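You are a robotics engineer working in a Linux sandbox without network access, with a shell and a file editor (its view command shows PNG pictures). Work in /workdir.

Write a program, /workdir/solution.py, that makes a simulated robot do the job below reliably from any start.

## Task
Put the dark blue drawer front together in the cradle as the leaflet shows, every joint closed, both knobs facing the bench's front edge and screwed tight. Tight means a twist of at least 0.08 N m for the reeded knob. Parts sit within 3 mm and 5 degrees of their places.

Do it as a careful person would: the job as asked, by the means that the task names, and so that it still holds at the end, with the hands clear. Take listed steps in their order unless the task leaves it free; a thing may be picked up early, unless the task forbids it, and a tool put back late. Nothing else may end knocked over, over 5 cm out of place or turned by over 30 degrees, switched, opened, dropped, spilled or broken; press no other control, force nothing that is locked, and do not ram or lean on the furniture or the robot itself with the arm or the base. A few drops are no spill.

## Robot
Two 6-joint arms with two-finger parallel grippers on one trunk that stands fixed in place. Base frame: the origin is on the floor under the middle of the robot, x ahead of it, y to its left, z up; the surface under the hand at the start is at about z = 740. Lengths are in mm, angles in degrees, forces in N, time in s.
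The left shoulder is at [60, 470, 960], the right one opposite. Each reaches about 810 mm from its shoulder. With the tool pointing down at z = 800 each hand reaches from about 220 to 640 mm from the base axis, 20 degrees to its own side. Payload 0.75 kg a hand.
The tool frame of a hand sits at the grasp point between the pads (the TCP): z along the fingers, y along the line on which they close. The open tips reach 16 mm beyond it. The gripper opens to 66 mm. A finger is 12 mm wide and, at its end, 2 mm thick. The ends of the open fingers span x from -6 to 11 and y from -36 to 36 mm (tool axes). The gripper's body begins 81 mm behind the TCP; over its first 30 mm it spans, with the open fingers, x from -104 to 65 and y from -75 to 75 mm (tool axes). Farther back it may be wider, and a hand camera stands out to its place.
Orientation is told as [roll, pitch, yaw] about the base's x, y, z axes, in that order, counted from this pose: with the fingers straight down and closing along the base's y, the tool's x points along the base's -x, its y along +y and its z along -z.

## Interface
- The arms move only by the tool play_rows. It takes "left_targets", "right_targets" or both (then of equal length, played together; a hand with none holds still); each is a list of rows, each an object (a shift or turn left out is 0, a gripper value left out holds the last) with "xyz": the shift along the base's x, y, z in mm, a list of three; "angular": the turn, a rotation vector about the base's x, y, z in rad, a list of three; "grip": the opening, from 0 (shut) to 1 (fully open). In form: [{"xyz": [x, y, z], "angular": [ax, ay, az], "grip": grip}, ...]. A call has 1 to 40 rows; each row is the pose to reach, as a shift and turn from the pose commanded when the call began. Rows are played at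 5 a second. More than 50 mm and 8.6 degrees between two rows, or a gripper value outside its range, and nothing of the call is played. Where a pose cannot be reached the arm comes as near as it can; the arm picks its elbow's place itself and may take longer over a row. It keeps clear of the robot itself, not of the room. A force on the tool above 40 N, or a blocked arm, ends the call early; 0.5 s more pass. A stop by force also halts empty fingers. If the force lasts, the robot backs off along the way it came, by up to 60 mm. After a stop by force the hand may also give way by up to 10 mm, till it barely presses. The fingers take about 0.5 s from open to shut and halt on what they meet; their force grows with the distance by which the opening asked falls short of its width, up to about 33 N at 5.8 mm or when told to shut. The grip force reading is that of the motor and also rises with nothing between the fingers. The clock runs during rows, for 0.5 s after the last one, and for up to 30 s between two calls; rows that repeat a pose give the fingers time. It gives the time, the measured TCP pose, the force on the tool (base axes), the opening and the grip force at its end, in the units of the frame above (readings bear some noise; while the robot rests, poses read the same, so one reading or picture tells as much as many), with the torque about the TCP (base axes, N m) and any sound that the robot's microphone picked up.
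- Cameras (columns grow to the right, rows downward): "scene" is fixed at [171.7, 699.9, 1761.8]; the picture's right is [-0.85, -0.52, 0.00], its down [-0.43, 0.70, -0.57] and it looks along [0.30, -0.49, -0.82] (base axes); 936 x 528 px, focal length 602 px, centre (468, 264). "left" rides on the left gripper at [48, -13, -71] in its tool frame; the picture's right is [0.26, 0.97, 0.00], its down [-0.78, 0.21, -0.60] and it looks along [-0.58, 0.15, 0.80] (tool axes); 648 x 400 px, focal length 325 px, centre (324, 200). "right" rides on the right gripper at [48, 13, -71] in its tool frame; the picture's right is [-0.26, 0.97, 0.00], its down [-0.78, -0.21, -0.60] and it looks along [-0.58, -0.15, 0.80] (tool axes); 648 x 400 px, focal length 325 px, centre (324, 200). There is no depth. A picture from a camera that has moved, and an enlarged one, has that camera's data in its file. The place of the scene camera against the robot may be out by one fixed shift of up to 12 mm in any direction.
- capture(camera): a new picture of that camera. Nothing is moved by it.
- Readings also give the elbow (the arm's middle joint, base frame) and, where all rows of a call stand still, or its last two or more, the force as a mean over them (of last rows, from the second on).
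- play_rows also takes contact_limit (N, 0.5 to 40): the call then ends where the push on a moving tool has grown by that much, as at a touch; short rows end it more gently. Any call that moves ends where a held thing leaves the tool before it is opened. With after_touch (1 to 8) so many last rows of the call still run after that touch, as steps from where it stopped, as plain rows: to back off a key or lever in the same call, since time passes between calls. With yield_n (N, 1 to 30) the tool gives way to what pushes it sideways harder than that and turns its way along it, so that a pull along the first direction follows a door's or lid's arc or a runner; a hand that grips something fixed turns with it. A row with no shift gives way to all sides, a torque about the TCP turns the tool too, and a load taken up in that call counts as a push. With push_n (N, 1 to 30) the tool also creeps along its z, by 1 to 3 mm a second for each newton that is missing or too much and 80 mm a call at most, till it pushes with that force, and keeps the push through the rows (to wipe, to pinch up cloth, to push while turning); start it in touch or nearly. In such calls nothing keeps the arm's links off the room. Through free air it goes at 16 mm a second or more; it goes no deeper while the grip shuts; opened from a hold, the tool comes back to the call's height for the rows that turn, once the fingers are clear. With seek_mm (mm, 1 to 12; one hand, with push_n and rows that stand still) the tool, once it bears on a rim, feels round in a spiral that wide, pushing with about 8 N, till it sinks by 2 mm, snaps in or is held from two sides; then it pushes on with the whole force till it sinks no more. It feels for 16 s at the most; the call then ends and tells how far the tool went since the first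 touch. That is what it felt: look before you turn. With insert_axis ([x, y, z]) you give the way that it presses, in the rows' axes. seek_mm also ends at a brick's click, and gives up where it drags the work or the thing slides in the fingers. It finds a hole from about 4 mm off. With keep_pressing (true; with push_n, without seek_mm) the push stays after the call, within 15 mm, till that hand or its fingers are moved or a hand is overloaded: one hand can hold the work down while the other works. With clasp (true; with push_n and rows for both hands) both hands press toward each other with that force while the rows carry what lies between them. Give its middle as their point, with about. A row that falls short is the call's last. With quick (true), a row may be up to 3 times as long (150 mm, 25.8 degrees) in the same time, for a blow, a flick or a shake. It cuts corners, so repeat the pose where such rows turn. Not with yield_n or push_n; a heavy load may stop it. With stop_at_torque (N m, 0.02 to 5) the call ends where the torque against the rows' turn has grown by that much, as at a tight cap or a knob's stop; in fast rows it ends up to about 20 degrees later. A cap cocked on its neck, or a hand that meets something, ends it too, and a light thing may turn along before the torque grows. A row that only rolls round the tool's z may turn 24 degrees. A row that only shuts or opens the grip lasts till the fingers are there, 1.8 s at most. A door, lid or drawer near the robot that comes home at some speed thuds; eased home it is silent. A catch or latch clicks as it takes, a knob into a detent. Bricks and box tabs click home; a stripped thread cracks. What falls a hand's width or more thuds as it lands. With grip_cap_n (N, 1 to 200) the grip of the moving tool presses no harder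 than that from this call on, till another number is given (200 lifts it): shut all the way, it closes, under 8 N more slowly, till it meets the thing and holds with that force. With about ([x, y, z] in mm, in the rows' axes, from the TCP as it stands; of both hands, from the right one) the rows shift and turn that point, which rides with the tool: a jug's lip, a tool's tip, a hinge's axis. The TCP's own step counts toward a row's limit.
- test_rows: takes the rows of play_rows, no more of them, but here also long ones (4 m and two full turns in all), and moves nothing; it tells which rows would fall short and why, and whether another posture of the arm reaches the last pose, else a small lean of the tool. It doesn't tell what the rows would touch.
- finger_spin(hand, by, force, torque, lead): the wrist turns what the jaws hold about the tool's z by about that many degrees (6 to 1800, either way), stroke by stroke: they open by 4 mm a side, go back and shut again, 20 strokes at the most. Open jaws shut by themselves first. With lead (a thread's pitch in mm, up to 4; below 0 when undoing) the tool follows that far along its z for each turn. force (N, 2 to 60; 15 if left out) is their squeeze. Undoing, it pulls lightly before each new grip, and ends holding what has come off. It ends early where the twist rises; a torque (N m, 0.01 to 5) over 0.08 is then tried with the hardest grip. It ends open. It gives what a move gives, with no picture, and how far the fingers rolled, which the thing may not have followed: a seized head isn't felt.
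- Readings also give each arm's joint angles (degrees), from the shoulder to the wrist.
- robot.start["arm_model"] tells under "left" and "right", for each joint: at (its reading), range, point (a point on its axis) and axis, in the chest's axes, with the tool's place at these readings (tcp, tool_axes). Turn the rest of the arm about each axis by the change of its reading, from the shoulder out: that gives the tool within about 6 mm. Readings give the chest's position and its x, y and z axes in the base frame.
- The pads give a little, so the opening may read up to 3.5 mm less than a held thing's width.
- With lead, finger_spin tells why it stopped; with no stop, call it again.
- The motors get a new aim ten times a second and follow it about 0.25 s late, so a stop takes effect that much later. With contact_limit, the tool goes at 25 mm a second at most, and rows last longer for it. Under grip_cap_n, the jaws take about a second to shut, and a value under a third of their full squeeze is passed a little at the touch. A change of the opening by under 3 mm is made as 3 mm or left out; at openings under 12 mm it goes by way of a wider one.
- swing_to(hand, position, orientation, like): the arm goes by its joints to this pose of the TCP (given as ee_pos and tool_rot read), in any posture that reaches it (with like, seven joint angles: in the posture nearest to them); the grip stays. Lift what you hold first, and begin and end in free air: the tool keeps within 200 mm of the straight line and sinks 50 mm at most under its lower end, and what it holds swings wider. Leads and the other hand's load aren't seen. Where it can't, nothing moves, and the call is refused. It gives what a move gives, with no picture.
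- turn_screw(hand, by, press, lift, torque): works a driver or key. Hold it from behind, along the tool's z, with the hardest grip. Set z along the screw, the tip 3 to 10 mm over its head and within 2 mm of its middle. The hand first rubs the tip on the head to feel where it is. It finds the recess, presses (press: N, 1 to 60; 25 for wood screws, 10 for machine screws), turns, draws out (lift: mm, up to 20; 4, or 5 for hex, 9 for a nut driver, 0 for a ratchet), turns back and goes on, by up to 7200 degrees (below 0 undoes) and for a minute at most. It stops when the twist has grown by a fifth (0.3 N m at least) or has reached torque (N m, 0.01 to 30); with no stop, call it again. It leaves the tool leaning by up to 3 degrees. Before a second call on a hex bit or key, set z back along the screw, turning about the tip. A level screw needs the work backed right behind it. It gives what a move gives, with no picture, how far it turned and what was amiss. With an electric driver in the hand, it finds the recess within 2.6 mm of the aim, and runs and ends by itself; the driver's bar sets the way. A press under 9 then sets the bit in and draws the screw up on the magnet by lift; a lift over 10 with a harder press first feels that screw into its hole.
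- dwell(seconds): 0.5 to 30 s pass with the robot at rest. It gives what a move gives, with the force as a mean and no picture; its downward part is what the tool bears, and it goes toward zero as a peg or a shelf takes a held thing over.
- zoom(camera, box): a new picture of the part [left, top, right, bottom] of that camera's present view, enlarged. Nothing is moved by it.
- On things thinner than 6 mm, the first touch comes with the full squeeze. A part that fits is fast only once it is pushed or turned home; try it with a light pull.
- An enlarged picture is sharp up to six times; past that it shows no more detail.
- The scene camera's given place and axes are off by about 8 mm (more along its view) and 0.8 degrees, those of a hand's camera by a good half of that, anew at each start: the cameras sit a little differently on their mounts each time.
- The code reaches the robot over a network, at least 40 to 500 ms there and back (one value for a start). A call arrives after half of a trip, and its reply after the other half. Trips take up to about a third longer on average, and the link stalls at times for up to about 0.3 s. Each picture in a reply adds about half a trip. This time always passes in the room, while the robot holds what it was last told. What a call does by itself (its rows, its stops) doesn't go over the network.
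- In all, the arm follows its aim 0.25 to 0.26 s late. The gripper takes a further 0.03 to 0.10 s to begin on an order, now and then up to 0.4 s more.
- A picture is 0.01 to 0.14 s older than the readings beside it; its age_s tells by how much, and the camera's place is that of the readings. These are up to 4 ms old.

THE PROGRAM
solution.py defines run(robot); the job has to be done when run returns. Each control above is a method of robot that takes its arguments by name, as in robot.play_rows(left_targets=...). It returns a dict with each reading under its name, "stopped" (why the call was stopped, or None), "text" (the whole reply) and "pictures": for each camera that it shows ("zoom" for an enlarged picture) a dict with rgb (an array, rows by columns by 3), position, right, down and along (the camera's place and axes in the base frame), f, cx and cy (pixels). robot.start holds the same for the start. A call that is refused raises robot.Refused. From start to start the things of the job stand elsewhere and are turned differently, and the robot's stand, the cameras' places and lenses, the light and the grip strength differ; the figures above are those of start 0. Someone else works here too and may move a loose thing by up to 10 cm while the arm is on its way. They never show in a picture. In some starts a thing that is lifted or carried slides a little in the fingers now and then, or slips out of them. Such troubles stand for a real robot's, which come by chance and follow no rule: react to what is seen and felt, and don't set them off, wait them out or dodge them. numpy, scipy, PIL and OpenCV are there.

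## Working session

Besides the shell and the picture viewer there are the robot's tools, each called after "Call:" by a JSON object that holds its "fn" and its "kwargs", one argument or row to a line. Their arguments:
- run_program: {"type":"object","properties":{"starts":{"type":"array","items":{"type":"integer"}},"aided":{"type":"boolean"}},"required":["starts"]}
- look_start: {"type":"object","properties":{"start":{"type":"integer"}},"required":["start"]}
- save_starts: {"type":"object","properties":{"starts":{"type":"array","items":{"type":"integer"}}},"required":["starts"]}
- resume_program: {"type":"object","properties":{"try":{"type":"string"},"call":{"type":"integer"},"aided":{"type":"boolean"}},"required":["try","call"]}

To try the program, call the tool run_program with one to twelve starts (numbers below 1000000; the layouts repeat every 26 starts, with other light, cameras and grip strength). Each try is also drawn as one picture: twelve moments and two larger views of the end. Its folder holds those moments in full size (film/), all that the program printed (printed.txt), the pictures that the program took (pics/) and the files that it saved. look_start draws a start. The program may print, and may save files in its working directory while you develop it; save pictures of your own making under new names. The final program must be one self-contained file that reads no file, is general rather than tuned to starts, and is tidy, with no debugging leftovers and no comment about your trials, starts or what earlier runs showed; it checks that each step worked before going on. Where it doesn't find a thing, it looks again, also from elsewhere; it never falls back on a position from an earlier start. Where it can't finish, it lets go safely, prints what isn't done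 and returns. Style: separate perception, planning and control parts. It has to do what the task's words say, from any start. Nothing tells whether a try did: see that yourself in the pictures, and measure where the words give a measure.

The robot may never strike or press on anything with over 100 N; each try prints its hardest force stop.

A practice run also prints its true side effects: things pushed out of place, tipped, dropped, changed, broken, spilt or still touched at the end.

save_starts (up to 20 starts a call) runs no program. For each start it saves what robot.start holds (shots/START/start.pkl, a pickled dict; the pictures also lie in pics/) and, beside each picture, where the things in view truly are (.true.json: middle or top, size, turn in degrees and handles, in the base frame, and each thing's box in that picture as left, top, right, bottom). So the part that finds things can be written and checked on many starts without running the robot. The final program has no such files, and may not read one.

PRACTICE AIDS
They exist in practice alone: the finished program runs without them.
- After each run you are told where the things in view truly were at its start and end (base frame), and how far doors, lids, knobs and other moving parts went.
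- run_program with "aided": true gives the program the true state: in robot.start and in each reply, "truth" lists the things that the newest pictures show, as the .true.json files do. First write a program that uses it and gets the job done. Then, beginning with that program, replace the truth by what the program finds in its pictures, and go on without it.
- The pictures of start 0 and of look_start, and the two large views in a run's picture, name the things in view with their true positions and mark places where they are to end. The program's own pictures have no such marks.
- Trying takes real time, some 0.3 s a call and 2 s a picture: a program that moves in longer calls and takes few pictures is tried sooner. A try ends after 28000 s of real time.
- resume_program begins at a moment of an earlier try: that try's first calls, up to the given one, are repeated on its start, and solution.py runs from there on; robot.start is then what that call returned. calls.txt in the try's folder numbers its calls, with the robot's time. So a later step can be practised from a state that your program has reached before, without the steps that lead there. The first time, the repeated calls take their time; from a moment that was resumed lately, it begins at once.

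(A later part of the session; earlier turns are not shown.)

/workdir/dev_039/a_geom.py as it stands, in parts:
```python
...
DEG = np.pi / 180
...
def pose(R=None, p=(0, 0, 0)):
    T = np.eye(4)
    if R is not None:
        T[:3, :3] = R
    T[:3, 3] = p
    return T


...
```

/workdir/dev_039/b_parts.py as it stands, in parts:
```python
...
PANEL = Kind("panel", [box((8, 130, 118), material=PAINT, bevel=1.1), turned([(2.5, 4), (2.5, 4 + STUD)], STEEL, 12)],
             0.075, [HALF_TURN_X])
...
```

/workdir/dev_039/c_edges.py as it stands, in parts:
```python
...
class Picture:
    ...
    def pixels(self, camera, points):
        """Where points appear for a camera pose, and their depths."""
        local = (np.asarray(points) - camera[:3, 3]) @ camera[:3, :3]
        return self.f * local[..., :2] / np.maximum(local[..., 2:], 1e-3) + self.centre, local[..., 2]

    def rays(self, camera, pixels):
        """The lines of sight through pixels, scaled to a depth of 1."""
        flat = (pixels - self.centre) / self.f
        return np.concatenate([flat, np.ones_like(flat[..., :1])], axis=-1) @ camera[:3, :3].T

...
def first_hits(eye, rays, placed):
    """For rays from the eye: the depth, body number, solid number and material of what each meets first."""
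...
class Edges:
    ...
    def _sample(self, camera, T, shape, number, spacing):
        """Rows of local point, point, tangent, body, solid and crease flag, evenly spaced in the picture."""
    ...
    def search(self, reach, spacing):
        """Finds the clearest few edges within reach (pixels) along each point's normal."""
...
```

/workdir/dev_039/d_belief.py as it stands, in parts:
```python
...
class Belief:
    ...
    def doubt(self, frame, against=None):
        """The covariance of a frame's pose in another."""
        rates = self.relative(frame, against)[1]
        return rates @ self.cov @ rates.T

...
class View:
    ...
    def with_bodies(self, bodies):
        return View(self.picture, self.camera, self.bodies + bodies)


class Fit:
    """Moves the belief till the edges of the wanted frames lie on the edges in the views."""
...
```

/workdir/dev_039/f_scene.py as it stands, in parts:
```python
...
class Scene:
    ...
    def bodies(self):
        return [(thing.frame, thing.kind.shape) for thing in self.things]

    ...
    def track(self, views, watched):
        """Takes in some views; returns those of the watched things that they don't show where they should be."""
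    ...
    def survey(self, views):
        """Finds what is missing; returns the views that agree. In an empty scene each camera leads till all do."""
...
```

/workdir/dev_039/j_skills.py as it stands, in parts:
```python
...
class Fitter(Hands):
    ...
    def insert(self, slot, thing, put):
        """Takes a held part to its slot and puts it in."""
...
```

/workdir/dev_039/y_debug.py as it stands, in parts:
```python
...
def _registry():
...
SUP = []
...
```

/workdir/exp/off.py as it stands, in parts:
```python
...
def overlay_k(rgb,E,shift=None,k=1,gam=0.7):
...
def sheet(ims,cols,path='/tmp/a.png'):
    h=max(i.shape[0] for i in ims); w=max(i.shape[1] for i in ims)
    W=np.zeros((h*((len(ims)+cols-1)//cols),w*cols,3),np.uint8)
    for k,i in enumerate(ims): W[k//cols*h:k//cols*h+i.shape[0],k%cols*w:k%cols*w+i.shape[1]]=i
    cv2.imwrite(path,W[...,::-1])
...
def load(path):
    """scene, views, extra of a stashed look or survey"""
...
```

```bash
cd /workdir && cat dev/i_hands.py; cat dev/y_debug.py
```

```text
# ======================================================================================
# Control: moving and looking
# ======================================================================================


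class Setback(Exception):
    """Something didn't go as planned."""


class Lost(Setback):
    """A part isn't where it was taken to be."""

    def __init__(self, thing):
        super().__init__(f"the {thing.family} isn't where it should be")
        self.thing = thing


class Hands:
    """Moves the arms through the scene and keeps the scene up to date."""

    def __init__(self, robot):
        self.robot, self.arms, self.scene = robot, Arms(robot), Scene(robot.start)
        self.lenses = {camera: Picture(raw) for camera, raw in robot.start["pictures"].items()}
        self.leaflet, self.bare, self.steadying, self.settled = None, None, None, True
        self.room = Room(np.mean([tool_reading(robot.start, hand)[1, 3] for hand in SIDE]))
        self.sync()

    def sync(self):
        self.scene.read(self.arms.q, self.arms.opening)
        for hand, drive in self.arms.drives.items():
            drive.load = self.scene.load(hand)

    def arm(self, hand):
        """The arm as it truly stands."""
        scene, thing = self.scene, self.scene.held(hand)
        tool, values = scene.tools[hand], scene.belief.values
        cargo = (thing.kind, values[thing.name]) if thing else ()
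        return Arm(hand, tool.q + tool.slack(values, tool.torques), values[hand][10:], scene.opening[hand], *cargo)

    def space(self):
        things = {thing: self.scene.pose(thing) for thing in self.scene.things if not thing.holder}
        for thing in self.scene.loose():
            sunk = BENCH_Z - apply(things[thing], thing.kind.shape.points)[:, 2].min()
            things[thing] = shifted(things[thing], max(sunk, 0) * EZ)
        return Workspace(things, [self.arm(hand) for hand in SIDE], self.room)

    def grips(self, hand):
        """Whether the fingers' opening bears out that the hand holds something."""
        thing = self.scene.held(hand)
        return bool(thing) and self.scene.opening[hand] > max(thing.grasp.width - 5, 1.2)

    # Moves

    def follow(self, paths, opening=None, **options):
        """Plays paths of joint readings. A stop is a setback, unless the arm only falls a little short of the end."""
        stopped = self.arms.follow(paths, dict.fromkeys(paths, opening), **options)
        self.sync()
        for hand in paths:
            if self.scene.held(hand) and not self.grips(hand):
                raise Lost(self.scene.held(hand))
        left = max(np.abs(path[-1] - self.arms.q[hand]).max() for hand, path in paths.items())
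        if stopped and not (stopped == Arms.SHORT and left < 5 * DEG):
            raise Setback(f"the arm was stopped: {stopped}")

    def travel(self, goal, opening=None):
        """Takes an arm through free air to a posture, with the other one out of its way."""
        if not goal:
            raise Setback("a pose is out of reach")
        hand = goal.hand
        busy = self.scene.held(other(hand)) or self.steadying == other(hand)
        for margin in [AT_WORK + 3] if busy else [IN_TRANSIT, AT_WORK]:
            arm, space = self.arm(hand), self.space()
            arm = arm.holding(max(arm.opening, opening or 0), arm.kind, arm.hold)
            spare = np.minimum(space.with_arms().clearance(arm.at(goal.q)), margin)
            route = (space.clearance(arm.at(goal.q)) >= spare).all() and space.route(arm, goal.q)
            if route:
                slack = arm.q - self.arms.q[hand]
                path = [q - slack for q in joint_path(arm.q, route, 38 if arm.kind else 50)]
                return self.follow({hand: path}, opening)
            if margin is IN_TRANSIT:
                self.park(other(hand))
        raise Setback(f"there is no way for the {hand} arm")

    def park(self, hand):
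        arm = self.arm(hand)
        goal = arm.reaching(pose(TOOL_DOWN, (300, shoulder(hand)[1], 1030)))
        if np.abs(goal.q - arm.q).max() < 3 * DEG:
            return
        route = self.space().route(arm, goal.q)
        if not route:
            raise Setback(f"the {hand} arm can't get clear")
        self.follow({hand: [q - arm.q + self.arms.q[hand] for q in joint_path(arm.q, route, 50)]})

    def line(self, hand, tools, stride):
        """Joint readings along straight lines through some tool poses."""
        path, start = [], self.scene.tool(hand)
        for end in tools:
            distance, angle = gap(start, end)
            count = int(max(distance, 200 * angle) / stride) + 1
            path += [self.scene.readings_for(hand, blend(start, end, k / count)) for k in range(1, count + 1)]
            start = end
        if any(q is None for q in path) or np.abs(np.diff([self.arms.q[hand]] + path, axis=0)).max() > 30 * DEG:
            raise Setback(f"the {hand} arm can't reach")
        return path

    def glide(self, hand, *tools, stride=12, **options):
        self.follow({hand: self.line(hand, tools, stride)}, **options)

    def settle(self, hand, tool, points, tolerance, ways=(), tries=5):
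        """Brings some points (in tool axes) to within a tolerance of a tool pose; along `ways`, thrice that."""
        weights = np.eye(3) - sum(np.outer(way, way) for way in ways) * 2 / 3
        for attempt in range(tries):
            miss = np.linalg.norm((apply(self.scene.tool(hand), points) - apply(tool, points)) @ weights, axis=1).max()
            if miss < tolerance * (1 + 0.2 * attempt):
                return
            self.glide(hand, tool)

    def press(self, hand, tool, force, stride=6):
        """Goes toward a pose in touch with something, and presses there with a force."""
        path = self.line(hand, [tool], stride)
        lead = self.arms.drives[hand].lead(path[-1], force, tool[:3, 3])
        self.follow({hand: path + [path[-1] + lead]}, free=False)

    def ease(self, hand):
        """Takes the push off the arm where it stands."""
        self.arms.drives[hand].q = self.arms.q[hand]
        self.follow({hand: [self.arms.q[hand]]}, free=False)

    def grip(self, hand, opening):
        """Opens or shuts the fingers. A stop by force halts them, so they are then told once more."""
        for _ in range(2):
            if not self.arms.play({hand: [self.arms.drives[hand].aim] * 2}, {hand: opening}, grip_cap_n=HARDEST_GRIP):
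                break
        self.sync()

    # Looks

    def view(self, camera, focus=None, lasting=False):
        """A new view; it is enlarged to the points in focus if they are small in it."""
        if focus is not None:
            lens = self.lenses[camera]
            pixels, depth = lens.pixels(self.scene.belief.pose(self.scene.camera(camera)), focus)
            size = lens.size * max((np.ptp(pixels, axis=0) + 90 * lens.f / abs(depth.mean())) / lens.size).clip(0.2, 1)
            corner = np.clip((pixels.min(0) + pixels.max(0) - size) / 2, 0, lens.size - size)
            if size[0] < 0.75 * lens.size[0]:
                raw = self.robot.zoom(camera=camera, box=np.r_[corner, corner + size].astype(int).tolist())
                return self.scene.view(camera, raw["pictures"]["zoom"], True, lasting)
        return self.scene.view(camera, self.robot.capture(camera=camera)["pictures"][camera], False, lasting)

    def expect(self, views, thing):
        """Takes in some views, which must show a thing about where it is taken to be."""
        before = self.scene.pose(thing)
        if self.scene.track(views, [thing]):
            raise Lost(thing)
        if gap(before, self.scene.pose(thing))[1] > (65 if thing.holder or thing.placed else 25) * DEG:
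            raise Setback(f"the {thing.family} is turned otherwise than it seemed to be")

    def hidden_share(self, arm, eye, points):
        """The share of some points that a camera on this arm, in another posture, wouldn't see."""
        scene = self.scene
        tools = {**scene.tools, arm.hand: ToolFrame(arm.hand, arm.hand + " play",
                                                    arm.q - self.arm(arm.hand).q + self.arms.q[arm.hand], 0)}
        placed = [(scene.belief.pose(frame), shape) for frame, shape in scene.bodies() + scene.robot_bodies(tools)]
        depth = first_hits(eye, points - eye, placed)[0]
        camera = arm.tool @ scene.belief.values[arm.hand + " camera"]
        lens = self.lenses[arm.hand]
        pixels, ahead = lens.pixels(camera, points)
        return np.mean((depth < 1 - 6 / np.linalg.norm(points - eye, axis=1)) | ~lens.shows(pixels, 10) | (ahead < 0))

    def viewpoint(self, hand, points, avoid=(), **wishes):
        space, mount = self.space(), self.scene.belief.values[hand + " camera"]
        return viewpoint(space.with_arms(*space.arms, *avoid), self.arm(hand), mount, points,
                         lambda arm, eye: self.hidden_share(arm, eye, points), **wishes)

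    def lookout(self, hand, x, y, turn):
        """The arm over a spot of its half of the bench, or as near to that as it comes from its own side."""
        axes = rot_z(turn * SIDE[hand]) @ rot_y(12 * DEG) @ TOOL_DOWN
        tools = (pose(axes, (x, self.room.middle - SIDE[hand] * (y + more), 1030)) for more in range(0, 150, 25))
        return next(filter(None, map(self.arm(hand).reaching, tools)), None)

    def survey(self):
        """Looks over the whole bench with all three cameras, till everything is found."""
        scene, views = self.scene, []
        for attempt, stops in enumerate((((330, 470), (330, 300), (330, 150)), ((280, 220), (400, 400)),
                                         ((420, 170), (280, 520)))):
            for x, y in stops:
                goals = {hand: goal for hand in SIDE if (goal := self.lookout(hand, x, y, 0.3 * attempt))}
                if scene.things:
                    for goal in goals.values():
                        self.travel(goal, None if scene.held(goal.hand) else FULL_OPENING)
                else:
                    self.follow({hand: joint_path(self.arms.q[hand], [goal.q], 50) for hand, goal in goals.items()})
                views += [self.view(camera, lasting=True) for camera in ["scene"] * (y != 300) + list(SIDE)]
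            placed = scene.things or all([scene.place_camera(hand, views) for hand in SIDE])
            if not placed and attempt < 2:
                continue
            tied = scene.survey(views)
            if not scene.missing():
                break
            if len(tied) < len(views) / 2:
                scene.start_over()
        for view, thing in itertools.product(tied, scene.loose("rail") + scene.loose("upright")):
            if not thing.identified:
                scene.read_grooves(view, thing)
        bench = scene.bench_map(tied)
        self.bare = bench.bare(apply(scene.pose(t), t.kind.probes) for t in scene.loose() if t.kind is not PANEL)
        scene.forget_views()
        if scene.missing():
            raise Setback("not found: " + ", ".join(scene.missing()))
        if self.leaflet is None:
            self.leaflet = bench.leaflet()
            used = np.vstack([apply(scene.pose(thing), thing.kind.probes) for thing in scene.things])
            self.room = Room(scene.pose(scene.cradle)[1, 3], self.leaflet, used)

    def is_bare(self, points):
        """Whether the bench under some points was seen to be empty."""
        cells = BenchMap.cells(points)
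        return bool((cells >= 0).all() and (cells < self.bare.shape).all() and self.bare[cells[:, 0], cells[:, 1]].all()
                    and points[:, 0].min() > BENCH_FRONT + 5)

    def identify(self):
        """Looks at the narrow faces of rails and uprights till it is known which is which and where the grooves are."""
        scene, tried = self.scene, []
        while unseen := scene.identify():
            def order(face):
                return tried.count(face), (scene.pose(face[0])[:3, :3] @ scene.narrow_face(*face)[0]) @ (1, 0, -2)

            thing, side = face = min(unseen, key=order)
            if tried.count(face) > 1:
                raise Setback(f"the groove of the {thing.family} can't be made out")
            tried.append(face)
            T, (normal, points) = scene.pose(thing), scene.narrow_face(thing, side)
            normal, points = T[:3, :3] @ normal, apply(T, points[::16, 3:12:2].reshape(-1, 3))
            hands = sorted((hand for hand in SIDE if not scene.held(hand)), key=lambda hand: SIDE[hand] * T[1, 3])
            goals = (self.viewpoint(hand, points, facing=unit(normal + 0.5 * EZ),
                                    suits=lambda way: abs(way @ T[:3, 0]) < 1.45 * way @ normal) for hand in hands)
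            goal = next(filter(None, goals), None)
            if goal:
                self.travel(goal, FULL_OPENING)
                view = self.view(goal.hand)
                self.expect([view], thing)
                for part in scene.loose("rail") + scene.loose("upright"):
                    if not part.identified:
                        scene.read_grooves(view, part)


# ---- development only ----
import glob, io, pickle, re, sys, time
np.set_printoptions(precision=1, suppress=True, linewidth=220)
G = globals()
def _registry():
    R = {}
    for k, v in G.items():
        if isinstance(v, type) and v.__module__ == G["__name__"]: R["c:" + k] = v
        elif isinstance(v, Kind): R["k:" + k] = v; R["s:" + k] = v.shape
        elif isinstance(v, Shape): R["h:" + k] = v
    for k, v in FINGERS.items(): R[f"f:{k}"] = v
    R["robot"] = G.get("ROBOT_NOW", R)
    return R
def dumps(obj):
    ids = {id(v): k for k, v in _registry().items()}
    f = io.BytesIO(); p = pickle.Pickler(f); p.persistent_id = lambda o: ids.get(id(o)); p.dump(obj); return f.getvalue()
def loads(b):
    R = _registry(); u = pickle.Unpickler(io.BytesIO(b)); u.persistent_load = R.__getitem__; return u.load()
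class Counting:
    def __init__(self, robot):
        self._r, self.start, self.Refused, self.n, self.last = robot, robot.start, robot.Refused, 0, robot.start; self.time = robot.start['time']
    def __getattr__(self, name):
        def call(**kw):
            self.n += 1; self.last = r = getattr(self._r, name)(**kw); self.time = r.get('time', self.time)
            if "truth" in r:
                tt = r["truth"]; TRUTH["raw"] = tt
                if name in ("capture", "zoom"): TRUTH["now"] = (TRUTH.get("now", []) if TRUTH.get("n") == self.n - 1 else []) + [x for x in tt if "centre" in x]; TRUTH["n"] = self.n
            if r.get("stopped") or name in ("finger_spin",) or re.search("sound|hear|crack|click|thud|out of reach", r["text"]): say("  !", name, r.get("stopped"), "|", " ".join(l for l in r["text"].split("\n") if "out of reach" in l or not re.match(r"(left|right|time|chest)", l))[:420])
            return r
        return call
def say(*a):
    r = G.get("ROBOT_NOW")
    if not r: return print(*a)
    with open("log.txt", "a") as f: print("[%d %.0f]" % (r.n, r.time), *a, file=f)
def overlay(rgb, E, gam=0.7):
    im = np.ascontiguousarray((255 * (rgb / 255.) ** gam).astype(np.uint8))
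    for e in E:
        t = e.misfit(np.zeros_like(e.pixels), np.full(len(e.pixels), 1.5))[1] if hasattr(e, "offsets") else np.ones(len(e.pixels))
        for u, n, tt, f in zip(e.pixels, e.normal, t, e.firm):
            c = ((0, 255, 0) if f else (0, 220, 255)) if tt > 0.2 else (255, 0, 0)
            tn = np.array([n[1], -n[0]]) * 2
            cv2.line(im, tuple((16 * (u - tn)).astype(int).tolist()), tuple((16 * (u + tn)).astype(int).tolist()), c, 1, cv2.LINE_AA, 4)
    return im
def wrap(cls, name):
    def deco(f):
        old = getattr(cls, name); setattr(cls, name, lambda *a, **k: f(old, *a, **k))
    return deco
@wrap(Scene, "view")
def _(old, self, camera, raw, *a, **k):
    v = old(self, camera, raw, *a, **k); v.picture.rgb = raw["rgb"]; v.picture.info = {k: x for k, x in raw.items() if k != "rgb"}
    v.picture.call = G["ROBOT_NOW"].n if "ROBOT_NOW" in G else 0
    return v
def draw(scene, views):
    ims = []
    for v in views:
        f = Fit(scene.belief, [v.with_bodies(scene.bodies())], [t.frame for t in scene.things]); f._sample()
        for e in f.edges: e.search(4, 9)
        im = overlay(v.picture.rgb, f.edges); ims.append(cv2.resize(im, None, fx=400 / im.shape[0], fy=400 / im.shape[0], interpolation=cv2.INTER_AREA))
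    return np.hstack(ims)
def stash(tag, scene, views, extra=None):
    keep = [(v.picture.rgb, v.picture.channels) for v in views]
    for v in views: v.picture.rgb = v.picture.channels = None
    open(f"{tag}.pkl", "wb").write(dumps((scene, views, extra)))
    for v, k in zip(views, keep): v.picture.rgb, v.picture.channels = k
def describe(scene):
    return " ".join("%s%s" % (t.kind.name[:2] + t.name.split()[1], scene.pose(t)[:3, 3].round().astype(int)) for t in scene.things)
SUP = []
@wrap(Scene, "fit")
def _(old, self, views, things, *a):
    f = old(self, views, things, *a); c = sum(f.counts.values(), np.zeros(2)); SUP.append("%d/%d" % tuple(c)); return f
TRUTH = {}
def errs(scene, watched):
    tr = TRUTH.get("now")
    if not tr: return ""
    def err(t):
        c = apply(scene.pose(t), (t.kind.probes.min(0) + t.kind.probes.max(0)) / 2)
        m = min(tr, key=lambda x: np.linalg.norm(np.array(x["centre"]) - c)); return c - m["centre"]
    ref = [t for t in scene.things if t.placed and t.kind is RAIL][:1]
    return "ERR " + " ".join(str(err(t) - (err(ref[0]) if ref and t is not ref[0] else 0)) for t in watched)
@wrap(Scene, "track")
def _(old, self, views, watched):
    if "ROBOT_NOW" not in G: return old(self, views, watched)
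    n = G["ROBOT_NOW"].n; stash(f"look{n:04d}", self, views, watched); before = {t: self.pose(t) for t in self.things}; held = {t: self.belief.values[t.name] for t in watched}
    SUP.clear(); r = old(self, views, watched)
    cv2.imwrite(f"look{n:04d}.jpg", draw(self, views)[..., ::-1])
    gone = [t.name for t in before if t not in self.things]
    say("    look", " ".join("%s d%.1f/%.1f" % (t.name, gap(held[t], self.belief.values[t.name])[0], gap(held[t], self.belief.values[t.name])[1] / DEG) for t in watched), " ".join(SUP), "LOST" * bool(r), "GONE %s" % gone if gone else "", errs(self, watched))
    return r
@wrap(Scene, "survey")
def _(old, self, views):
    if "ROBOT_NOW" not in G: return old(self, views)
    n = G["ROBOT_NOW"].n; stash(f"survey{n:04d}", self, views); t0 = time.process_time()
    r = old(self, views); say("survey tied", len(r), "of", len(views), describe(self), self.missing(), "%.0fs" % (time.process_time() - t0))
    return r
@wrap(Scene, "place_camera")
def _(old, self, hand, views):
    r = old(self, hand, views); D = inverse(nominal_mount(hand)) @ self.belief.values[hand + " camera"]
    say("MOUNT", hand, r, D[:3, 3], rotation_vector(D[:3, :3]) / DEG); return r
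def checkpoint(job):
    r = G["ROBOT_NOW"]
    if "time" not in r.last: r.dwell(seconds=0.5)
    say("checkpoint"); open("state%04d_t%.2f.pkl" % (r.n, r.last["time"]), "wb").write(dumps(job))
def restore(robot):
    """The job as it was saved at the moment that this run resumes."""
    G["ROBOT_NOW"] = r = Counting(robot)
    if robot.start["time"] > 0:
        start = os.getcwd().split("start")[-1].split("_")[0]
        f = sorted(glob.glob("/workdir/runs/*start%s*/state*_t%.2f.pkl" % (start, robot.start["time"])))[-1]
        r.n = int(f.split("state")[-1][:4]); print("resumed", f)
        return r, loads(open(f, "rb").read())
    return r, None
def gd(g): return 'w%d at%s z%s x%s'%(g.width,g.tool[:3,3].round(),g.tool[:3,2].round(1),g.tool[:3,0].round(1))
@wrap(Fitter,"pick")
def _(old,self,thing,o):
    say("PICK",thing.name,o.arm.hand,gd(o.grasp),"cost %.1f"%o.cost,"q",(o.arm.q/DEG).round(),getattr(o,'slot',None) and o.slot.title); old(self,thing,o); say("  held",gd(self.grasp_of(thing)),"width",self.scene.opening[o.arm.hand])
@wrap(Fitter,"pass_on")
def _(old,self,thing,o):
    say("PASS",thing.name,gd(o.grasp),"cost %.1f"%o.cost,o.pose[:3,3]); old(self,thing,o); say("  held",gd(self.grasp_of(thing)),"width",self.scene.opening[thing.holder])
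@wrap(Fitter,"lay_down")
def _(old,self,thing,o):
    say("LAY",thing.name,o.pose[:3,3],"cost %.1f"%o.cost); old(self,thing,o)
@wrap(Fitter,"insert")
def _(old,self,slot,thing,o):
    say("INSERT",slot.title,thing.holder,"cost %.1f"%o.cost,"q",(o.arm.q/DEG).round()); return old(self,slot,thing,o)
@wrap(Fitter,"offsets")
def _(old,self,slot,thing,*a):
    r=old(self,slot,thing,*a); K=slot.socket(self.scene.pose); T=inverse(K)@self.scene.pose(thing); B=inverse(self.scene.pose(self.scene.cradle))@K
    say("    lift %.1f..%.1f aside %.1f"%(r[0].min(),r[0].max(),np.linalg.norm(r[1],axis=1).max()),(T[:3,3]-slot.offset[:3,3]),"rot",rotation_vector(T[:3,:3]@slot.offset[:3,:3].T)/DEG,"lean %.1f"%(np.arcsin(B[0,2])/DEG),"F",np.array(self.arms.reply[thing.holder+"_ft_force"]).round() if thing.holder else ""); return r
@wrap(Fitter,"step_in")
def _(old,self,slot,thing,entry,nudge):
    say("  STEP",slot.title,entry,nudge); return old(self,slot,thing,entry,nudge)
@wrap(Fitter,"push_home")
def _(old,self,slot,thing,force):
    say("  PUSH",slot.title,force); return old(self,slot,thing,force)
@wrap(Fitter,"twist")
def _(old,self,hand,moves,sq):
    r=old(self,hand,moves,sq); say("  twist",[(o,round(a/DEG)) for o,a in moves],sq,"%.2f"%r,self.scene.opening[hand],self.arms.reply[hand+"_ee_pos"]); return r
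@wrap(Fitter,"pull_tight")
def _(old,self,*a):
    r=old(self,*a); say("TIGHT",r); return r
@wrap(Fitter,"reseat")
def _(old,self,slot):
    say("RESEAT",slot.title); return old(self,slot)
@wrap(Fitter,"tighten")
def _(old,self,slot,rail):
    say("TIGHTEN",slot.title); return old(self,slot,rail)
@wrap(Fitter,"steady")
def _(old,self,o,rail,cams):
    say("STEADY",o.arm.hand,gd(o.grasp),"cost %.1f"%o.cost); old(self,o,rail,cams); S=self.scene; h=o.arm.hand
    say("  steady miss",(S.tool(h)-rail.nominal(S.pose(S.cradle))@o.grasp.tool)[:3,3],"F",self.arms.reply[h+"_ft_force"])
@wrap(Job,"inspect")
def _(old,self):
    r=old(self); c=self.scene.pose(self.scene.cradle)
    say("INSPECT",[s.title for s in r[0]],[s.title for s in r[1]],"%.1f"%r[2]," ".join(str((inverse(c)@self.scene.pose(s.thing))[:3,3]-s.nominal(np.eye(4))[:3,3]) for s in self.slots if s.thing))
    say("  TRUE",sorted({(x["name"].split()[-1][:2],*map(int,x["centre"])) for x in TRUTH.get("now",[]) if x["name"]!="leaflet"})); return r
@wrap(Job,"advance")
def _(old,self):
    if self.scene.things: checkpoint(self)
    return old(self)
@wrap(Job,"recover")
def _(old,self,trouble):
    import traceback
    say("SETBACK",repr(trouble)[:110],[f.name for f in traceback.extract_tb(trouble.__traceback__) if f.name not in ("<lambda>","_")][2:]); return old(self,trouble)
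@wrap(Fitter,"centre_on")
def _(old,self,hand,slot):
    r=old(self,hand,slot); S=self.scene; say("  knob lift %.1f at"%r,apply(inverse(slot.nominal(S.pose(S.cradle))),S.pose(slot.thing)[:3,3]),"true",sorted({(x["name"].split()[-1][:2],*map(int,x["centre"])) for x in TRUTH.get("now",[]) if x["name"].split()[-1] in ("panel","knob","rail")}),"F other",self.arms.reply[other(hand)+"_ft_force"]); return r
@wrap(Hands,"settle")
def _(old,self,hand,tool,points,tol,*a,**k):
    ms=[]; g=self.glide
    def gl(h,t): ms.append((self.scene.tool(hand)-tool)[:3,3]); g(h,t)
    self.glide=gl
    try: old(self,hand,tool,points,tol,*a,**k)
    finally: del self.glide
    if len(ms)>2: say("    settle",*ms,(self.scene.tool(hand)-tool)[:3,3],"F",np.array(self.arms.reply[hand+"_ft_force"]).round())
def upgrade(job):
    """Brings a job that was saved by older code up to date."""
    if not hasattr(job,"top"):
        new=assembly()
        for a,b in zip(sum(job.steps,[]),sum(new,[])): b.thing,b.fast=a.thing,getattr(a,"fast",bool(a.thing))
        job.steps=new; job.slots=[s for st in new[1:] for s in st]; job.top=new[-2][0]; job.faults=[]; job.moved=set(); job.steadying=None
        for t in job.scene.things:
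            if t.grasp: t.grasp.planned=True
    for k,v in dict(failures=0,reseatings=0,straightenings=0,settled=True,stale=False).items(): job.__dict__.setdefault(k,v)
    job.scene.__dict__.setdefault("fallen",set())
    job.room.__dict__.setdefault("margins",2)
    if not hasattr(job,"room"):
        job.room=Room(job.middle); job.leaflet=None
        if job.back is not None: job.room.back=job.back
    return job
```

```bash
cd /workdir && cat > exp/t1.py <<'EOF'
import sys; sys.path.insert(0,'/workdir/exp')
from off import *
d='runs/039_start275/'
ims=[]
for n in (201,203):
    S,V,W=load(d+'look%04d.pkl'%n)
    th=W[0]
    print(n,'arm err',S.belief.values['left'][:10]/DEG,S.belief.values['left'][10:],'sd',np.sqrt(np.diag(S.belief.cov)[S.belief.slots['left']])[:6]/DEG)
    print(' pose',S.pose(th)[:3,3],np.degrees(np.arctan2(S.pose(th)[1,1],S.pose(th)[0,1])),th.identified,'doubt vs cam',np.sqrt(np.diag(S.belief.doubt(th.frame,V[0].camera))))
    f=Fit(S.belief,[V[0].with_bodies(S.bodies())],[t.frame for t in S.things]); f._sample()
    for e in f.edges: e.search(4,9)
    ims.append(overlay_k(V[0].picture.rgb,f.edges))
    SUP.clear(); print(S.track(V,W),SUP)
    print(' pose',S.pose(th)[:3,3],np.degrees(np.arctan2(S.pose(th)[1,1],S.pose(th)[0,1])))
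    f=Fit(S.belief,[V[0].with_bodies(S.bodies())],[t.frame for t in S.things]); f._sample()
    for e in f.edges: e.search(4,9)
    ims.append(overlay_k(V[0].picture.rgb,f.edges))
sheet(ims,2)
EOF
python3 exp/t1.py; grep -n "PANEL" dev/b_parts.py; grep -n "look panel 46\|survey" runs/039_start275/log.txt
```

```text
201 arm err [-0.13  0.02  0.03  1.29 -0.59 -5.32  0.01  0.01 -0.21  0.17] [-2.45 -0.31  2.11] sd [0.26 0.15 0.12 0.11 0.07 0.13]
 pose [596.99  35.44 743.15] 1.0548496828361738 False doubt vs cam [0.   0.   0.   1.17 0.89 0.97]
[] ['41/57', '27/33', '29/35', '29/38']
 pose [598.23  37.03 743.17] -1.6149032576397309
203 arm err [-0.15  0.02  0.04  1.27 -0.63 -5.3   0.01  0.01 -0.18  0.07] [-2.54 -0.42  2.12] sd [0.26 0.14 0.12 0.1  0.06 0.13]
 pose [598.23  37.03 743.17] -1.6149032576397309 False doubt vs cam [0.03 0.02 0.02 2.64 3.83 3.12]
[] ['3/29', '35/44', '27/42', '44/55']
 pose [597.81  27.01 740.44] 3.850086958459741
33:STILE_Y, PANEL_Y, STUD, THREAD, PITCH, KNOB_WIDTH = 157.5, 78.75, 12.0, 5.0, 0.8, 30.0
74:PANEL = Kind("panel", [box((8, 130, 118), material=PAINT, bevel=1.1), turned([(2.5, 4), (2.5, 4 + STUD)], STEEL, 12)],
3:[11 11] survey tied 8 of 8 pa13[ 613 -185  749] mu20[396 408 750] mu27[313 416 750] kn36[461 557 740] kn39[ 353 -410  740] ra41[326  87 751] ra43[383  44 762] pa46[600  39 743] mu52[480 432 749] cr56[472  89 740] [] 15s
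167:[201 271]     look panel 46 d2.0/2.9 41/57 27/33 29/35 29/38   
168:[203 273]     look panel 46 d10.4/8.3 3/29 35/44 27/42 44/55   
216:[261 356] survey tied 8 of 8 pa13[468   5 847] mu20[469  85 847] st27[470 242 847] kn36[463 553 741] kn39[ 346 -412  739] ra41[323  83 750] ra43[469  85 774] pa46[596  32 744] st52[468 -73 847] cr56[469  85 740] [] 2s
222:[276 382] survey tied 8 of 8 pa13[468   6 847] mu20[469  85 847] st27[470 243 847] kn36[462 554 741] kn39[ 347 -412  739] ra41[324  83 750] ra43[469  85 774] pa46[596  33 743] st52[468 -73 847] cr56[469  85 740] [] 2s
```

View /tmp/a.png

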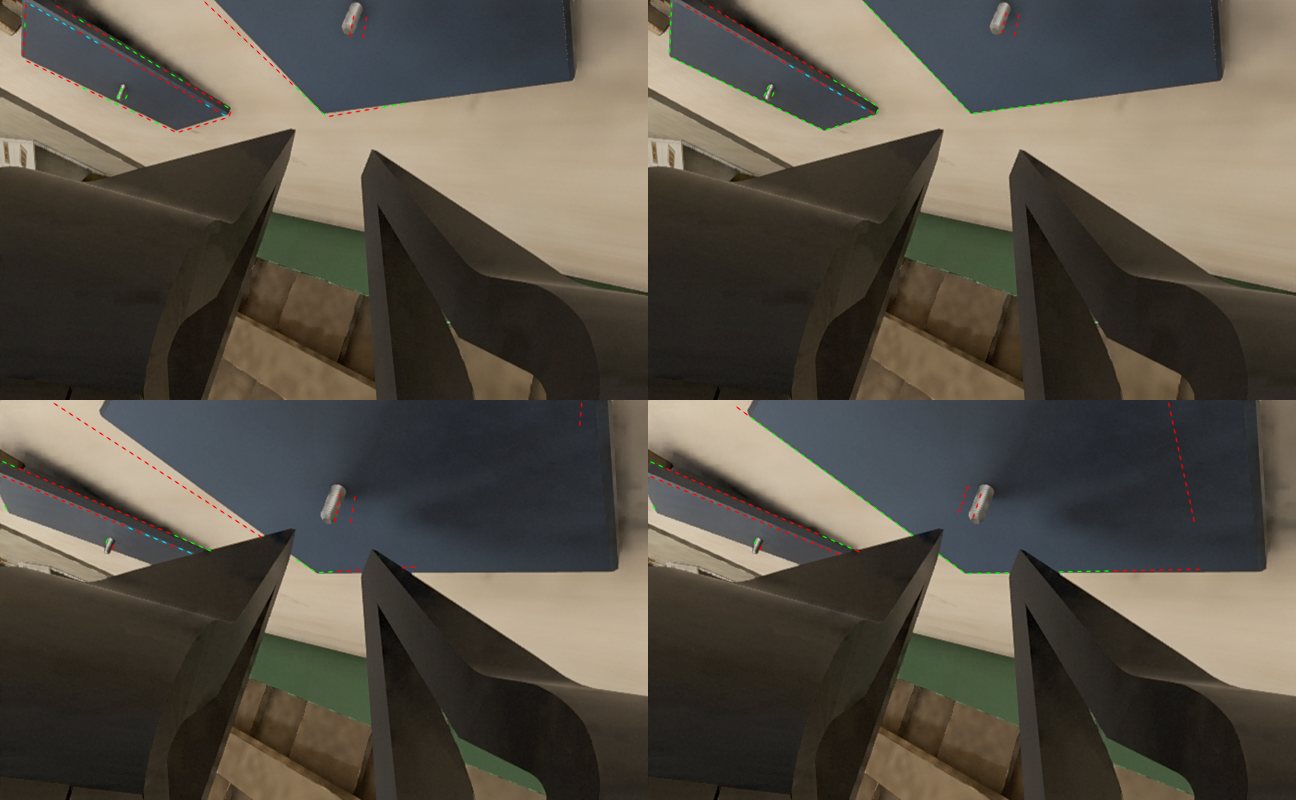

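```bash
cd /workdir && cat > exp/t2.py <<'EOF'
import sys; sys.path.insert(0,'/workdir/exp')
from off import *
d='runs/039_start275/'
S,V,W=load(d+'look0201.pkl')
v=V[0].with_bodies(S.bodies())
cam=S.belief.pose(v.camera)
placed=[(S.belief.pose(f),s) for f,s in v.bodies]
px=np.stack(np.meshgrid(np.arange(0,648,2.),np.arange(0,400,2.)),-1).reshape(-1,2)
dep,b,part,mat=first_hits(cam[:3,3],v.picture.rays(cam,px),placed)
names={id(x):k for k,x in _registry().items()} if False else None
for k in np.unique(b):
    m=b==k; print(k,getattr(v.bodies[k][0],'name',type(v.bodies[k][0]).__name__),m.sum(),px[m].min(0),px[m].max(0),dep[m].min(),np.unique(part[m]))
col=np.random.default_rng(1).integers(0,255,(len(placed)+1,3)).astype(np.uint8)
im=cv2.resize(col[b].reshape(200,324,3),None,fx=2,fy=2,interpolation=cv2.INTER_NEAREST)
ims=[(0.5*im+0.5*v.picture.rgb).astype(np.uint8)]
S,V,X=load(d+'survey0011.pkl')
S.survey(V)
th=[t for t in S.things if t.kind is PANEL]
for t in th: print(t.name,S.pose(t)[:3,3],np.degrees(np.arctan2(S.pose(t)[1,1],S.pose(t)[0,1])))
t=max(th,key=lambda t:S.pose(t)[1,3])
for v in V:
    f=Fit(S.belief,[v.with_bodies(S.bodies())],[t.frame]); f._sample()
    if not f.edges: continue
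    for e in f.edges: e.search(4,9)
    c=f.edges[0].pixels.mean(0).astype(int)
    im=overlay_k(v.picture.rgb,f.edges,k=3)
    im=np.pad(im,((200,200),(324,324),(0,0)))[3*c[1]:3*c[1]+400,3*c[0]:3*c[0]+648]
    ims.append(im)
sheet(ims,2)
EOF
python3 exp/t2.py
```

```text
-1 cradle 56 6707 [  0. 122.] [646. 398.] inf [-1]
0 Fixed 14487 [  0. 132.] [294. 398.] 21.308450106437114 [0 1 2]
1 Fixed 11329 [362. 152.] [646. 398.] 28.686346992872775 [0 1]
11 NoneType 24278 [0. 0.] [646. 298.] 97.0434182539053 [0]
12 panel 13 2828 [24.  0.] [230. 132.] 181.18690241164748 [0 1]
19 panel 46 5171 [204.   0.] [496. 114.] 112.13619605875853 [0 1]
panel 13 [ 612.9  -184.61  749.35] 11.893525096596914
panel 46 [599.88  39.19 743.49] 1.2431545012827487
```

View /tmp/a.png

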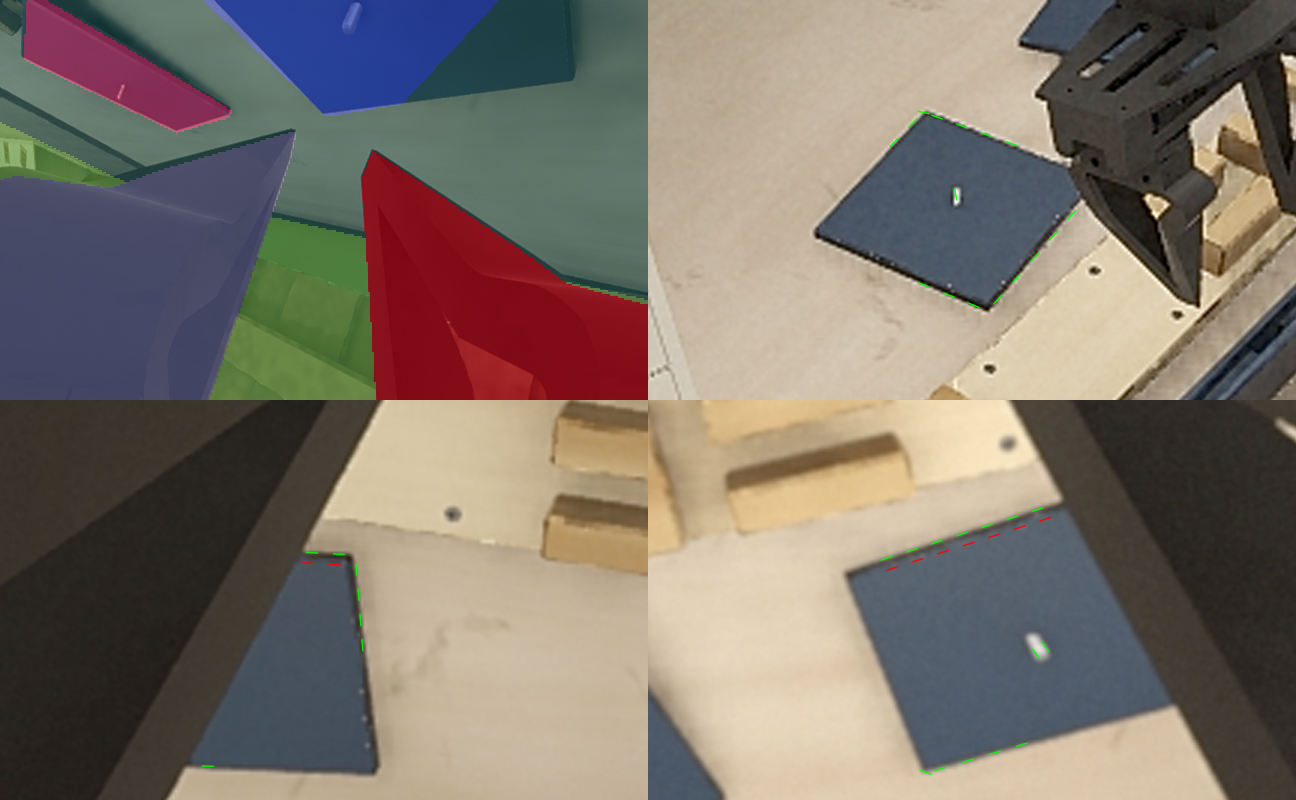

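```bash
cd /workdir && cat dev/b_parts.py; grep -n "BENCH_TOP\|first_hits" dev/[a-k]*.py; ls runs/*/survey*.pkl | wc -l; ls runs/03[1-9]*/survey00*.pkl | wc -l; cat exp/s1.py
```

```text
# ======================================================================================
# Models: what things look like
# ======================================================================================

PAINT, WOOD, PLY, BENCH, BRASS, STEEL, ROBOT, GREEN, UNKNOWN = range(9)


def contrast_table():
    """Weights of the relative change in brightness, warmth and green on passing from one material to another."""
    table = np.zeros((9, 9, 3))
    pairs = {(PAINT, BENCH): (0.37, 0.58, 0.1), (PAINT, PLY): (0.38, 0.71, 0.14), (PAINT, WOOD): (0.2, 1.0, 0.22),
             (PAINT, BRASS): (0.06, 0.72, 0.64), (PAINT, STEEL): (0.36, 1.23, 0.35), (PAINT, GREEN): (0.33, 0.46, 0.81),
             (PAINT, ROBOT): (0.16, 2.07, 0.37), (PAINT, UNKNOWN): (0.27, 0.84, 0.42),
             (WOOD, BENCH): (-0.08, -1.82, -1.1), (WOOD, PLY): (0.13, -2.09, 0.36), (PLY, BENCH): (-0.67, -3.47, -2.05),
             (BRASS, BENCH): (-0.04, -0.97, 0), (BRASS, PLY): (0, -1.0, 0), (STEEL, PLY): (0.4, 1.0, 0),
             (ROBOT, BENCH): (0.5, 0, 0), (ROBOT, PLY): (0.5, 0.1, 0), (ROBOT, WOOD): (0.41, 1.23, 0.27),
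             (ROBOT, BRASS): (-0.04, 1.59, -1.22), (ROBOT, UNKNOWN): (0.5, 0, 0)}
    for (a, b), weights in pairs.items():
        table[a, b], table[b, a] = weights, -np.array(weights)
    return table


CONTRAST = contrast_table()


# ======================================================================================
# Models: the parts. Their axes are those of the finished front: x to its back, y to the left, z up.
# ======================================================================================

BENCH_Z, BENCH_FRONT = 740.0, 270.0
PLATE, RAIL_HEIGHT, UPRIGHT_HEIGHT, TENON, GROOVE = 12.0, 45.0, 100.0, 20.0, 10.0
STILE_Y, PANEL_Y, STUD, THREAD, PITCH, KNOB_WIDTH = 157.5, 78.75, 12.0, 5.0, 0.8, 30.0
HALF_TURN_X, HALF_TURN_Y, HALF_TURN_Z = (pose(np.diag(2 * axis - 1)) for axis in np.eye(3))
FACE_UP, FACE_DOWN, TOPPLED = rot_y(np.pi / 2), rot_y(-np.pi / 2), rot_y(13 * DEG)


class Kind:
    """A kind of thing: its shape, its mass in kg, the turns that leave it the same and the attitudes it can rest in."""

    def __init__(self, name, solids, mass=0.0, symmetries=(), rests=(FACE_UP,)):
        self.name, self.shape, self.mass, self.rests = name, Shape(solids), mass, rests
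        self.symmetries = [np.eye(4), *symmetries]
        self.blocks = [(s.centre, np.ptp(s.points, axis=0) / 2) for s in solids]
        self.probes = np.vstack([surface_points(*block) for block in self.blocks])


def surface_points(centre, half, spacing=24):
    """Points all over a box."""
    ticks = [np.linspace(-h, h, int(2 * h / spacing) + 2) for h in half]
    grid = np.array(list(itertools.product(*ticks)))
    return centre + grid[(np.abs(grid) >= half - 1e-9).any(1)]


def upright(name, low, high, symmetries):
    """A stile or muntin whose tenons reach from y = low to high. A stile's groove is on its +y side."""
    tenons = [box((7.8, high - low, TENON + 4), (0, (low + high) / 2, s * 58), WOOD, 1.2) for s in (-1, 1)]
    body = box((20, 45, UPRIGHT_HEIGHT), material=PAINT, bevel=1.2)
    return Kind(name, [body] + tenons, 0.055, symmetries, (FACE_UP, FACE_DOWN))


def cradle_solids():
    solids = [box((80, 410, PLATE), (0, 0, PLATE / 2), PLY, 1.8)]
    for s in (-1, 1):
        solids.append(box((60.5, 19.6, 26), (0, s * 190.4, 21), WOOD, 1.8))
        solids += [box((20, 70, 26), (t * 20.5, s * 125, 21), WOOD, 1.8) for t in (-1, 1)]
    return solids


RAIL = Kind("rail", [box((20, 360, RAIL_HEIGHT), material=PAINT, bevel=1.2)], 0.17, [HALF_TURN_Z],
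            (FACE_UP, FACE_DOWN, np.eye(3), rot_x(np.pi)))
STILE = upright("stile", -15.5, 12.5, [HALF_TURN_Y])
MUNTIN = upright("muntin", -12.5, 12.5, [HALF_TURN_X, HALF_TURN_Y, HALF_TURN_Z])
PANEL = Kind("panel", [box((8, 130, 118), material=PAINT, bevel=1.1), turned([(2.5, 4), (2.5, 4 + STUD)], STEEL, 12)],
             0.075, [HALF_TURN_X])
KNOB = Kind("knob", [turned([(6.5, 14.5), (13.5, 16), (15.3, 19), (15.3, 24.8), (12.2, 28.9)], BRASS, rims=(3, 4)),
                     turned([(11, 0), (11, 3), (6.5, 5)], BRASS), turned([(6.5, 5), (6.5, 14.5)], BRASS)],
            0.04, [pose(rot_x(turn * DEG)) for turn in range(30, 360, 30)], (FACE_UP, FACE_UP, TOPPLED, FACE_DOWN))
CRADLE = Kind("cradle", cradle_solids())
SHEET, SHEET_LEAN = np.array([420.0, 297.0]), rot_y(28 * DEG)
LEAFLET = Kind("leaflet", [box((190, *(SHEET + (30, 30))), (79, 0, SHEET[1] / 2))])
BENCH_TOP = Shape([box((700, 1900, 30), (BENCH_FRONT + 365, 0, BENCH_Z - 15), BENCH),
                   box((15, 1900, 30), (BENCH_FRONT + 7.5, 0, BENCH_Z - 15), GREEN)], 0)


# ======================================================================================
# Models: the robot's body
# ======================================================================================


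def finger_shape(side):
    """A finger in tool axes, shut. Only its blade is exact."""
    def section(back, thickness):
        return [(x, side * y, 16 - back) for x in (-1.5 - 0.35 * back, 8.5 + 0.211 * back)
                for y in (0.095 * back, thickness)]

    blade = section(0, 1.26) + section(44.1, 19.43) + section(64, 25.36)
    bulge = [(16.8 + 10.65 * np.cos(a), side * y, -50.1 + 10.65 * np.sin(a))
             for a in np.arange(-90, 60, 20) * DEG for y in (6.3 - np.sin(a), 25.1)]
    bulge += [(x, side * y, -35.7) for x in (0, 19) for y in (4.9, 22.1)] + [(0, side * 25.1, -60.8)]
    return Shape([Solid(blade, ROBOT), Solid(bulge, ROBOT), box((40, 35, 28), (0, side * 24.5, -67), ROBOT)], 1)


def finger_probes(side):
    """Points on the outline of a finger."""
    return np.array([(x, side * y, 16 - back) for back in (0, 8, 18, 30, 44, 58, 70)
                     for x in (-1.5 - 0.37 * back, 3.5, 8.5 + (0.22 if back < 50 else 0.3) * back)
                     for y in (0.095 * back, min(2 + 0.41 * back, 30))])


def hand_spheres(hand):
    """Rows of centre (tool axes) and radius that cover a hand behind its fingers."""
    y = 13 * SIDE[hand]
    return np.array([(0, k * 27, -88, 24) for k in range(-2, 3)]
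                    + [(0, 0, z, 42) for z in (-125, -155, -185)]
                    + [(-84, 0, -110, 29), (-52, 0, -120, 24), (54, y, -79, 15), (34, y, -88, 11)], float)


PAD_SPOT = pose(None, (3.5, 0, 8))
FINGERS = {side: finger_shape(side) for side in (-1, 1)}
FINGER_PROBES = {side: finger_probes(side) for side in (-1, 1)}
HAND_SPHERES = {hand: hand_spheres(hand) for hand in SIDE}
HAND_BODY = Shape([box((46, 156, 30), (0, 0, -93), ROBOT), box((76, 96, 140), (0, 0, -165), ROBOT),
                   box((84, 52, 62), (-72, 0, -113), ROBOT), box((46, 50, 18), (44, 0, -89), ROBOT)], 0)
FOREARM_BODY = Shape([box((90, 104, 400), (0, 0, 130), ROBOT)], 0)
UPPER_ARM_BODY = Shape([box((110, 100, 400), (-30, 0, 140), ROBOT)], 0)
PLATFORM = (np.array([-80, 0, 415.0]), np.array([255, 700, 415.0]))
ROBOT_BASE = Shape([box(2 * PLATFORM[1], PLATFORM[0], ROBOT)]
                   + [box((170, 170, 180), shoulder(hand) - 50 * EZ, ROBOT) for hand in SIDE], 0)
dev/b_parts.py:82:BENCH_TOP = Shape([box((700, 1900, 30), (BENCH_FRONT + 365, 0, BENCH_Z - 15), BENCH),
dev/c_edges.py:42:def first_hits(eye, rays, placed):
dev/c_edges.py:121:        depth, body, part, material = first_hits(camera[:3, 3], self.picture.rays(camera, side), placed)
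dev/f_scene.py:178:        return bodies + [(None, ROBOT_BASE), (None, BENCH_TOP)]
dev/f_scene.py:305:            met = first_hits(camera[:3, 3], view.picture.rays(camera, lips), placed)[0]
dev/f_scene.py:348:                      if shape is not BENCH_TOP and shape is not CRADLE.shape]
dev/i_hands.py:166:        depth = first_hits(eye, points - eye, placed)[0]
242
72
import sys; sys.path.insert(0,'/workdir/exp')
from off import *
S,V,_=load(sys.argv[1]); s=int(sys.argv[1].split('start')[1].split('/')[0])
old=Scene._try
def tr(self,views,family,kind,T,sl):
    t0=time.time(); r=old(self,views,family,kind,T,sl)
    if sys.argv[2] in ('v',family): print('  try',len(views),family,sl,T[:3,3].round(),T[:3,0].round(1),'->',r[2][:3,3].round(),r[2][:3,0].round(2),r[2][2,:3].round(2),'%.2f'%r[0],'%.1fs'%(time.time()-t0))
    return r
if len(sys.argv)>2: Scene._try=tr
t0=time.time(); tied=S.survey(V); print(len(tied),len(V),'%.1fs'%(time.time()-t0),compare(S,s),S.missing())
f=S.fit(tied,S.things,False); print([(t.name,'%.2f/%d'%f.support(t.frame)) for t in S.things])
sheet([draw(S,[v]) for v in V],3)
```

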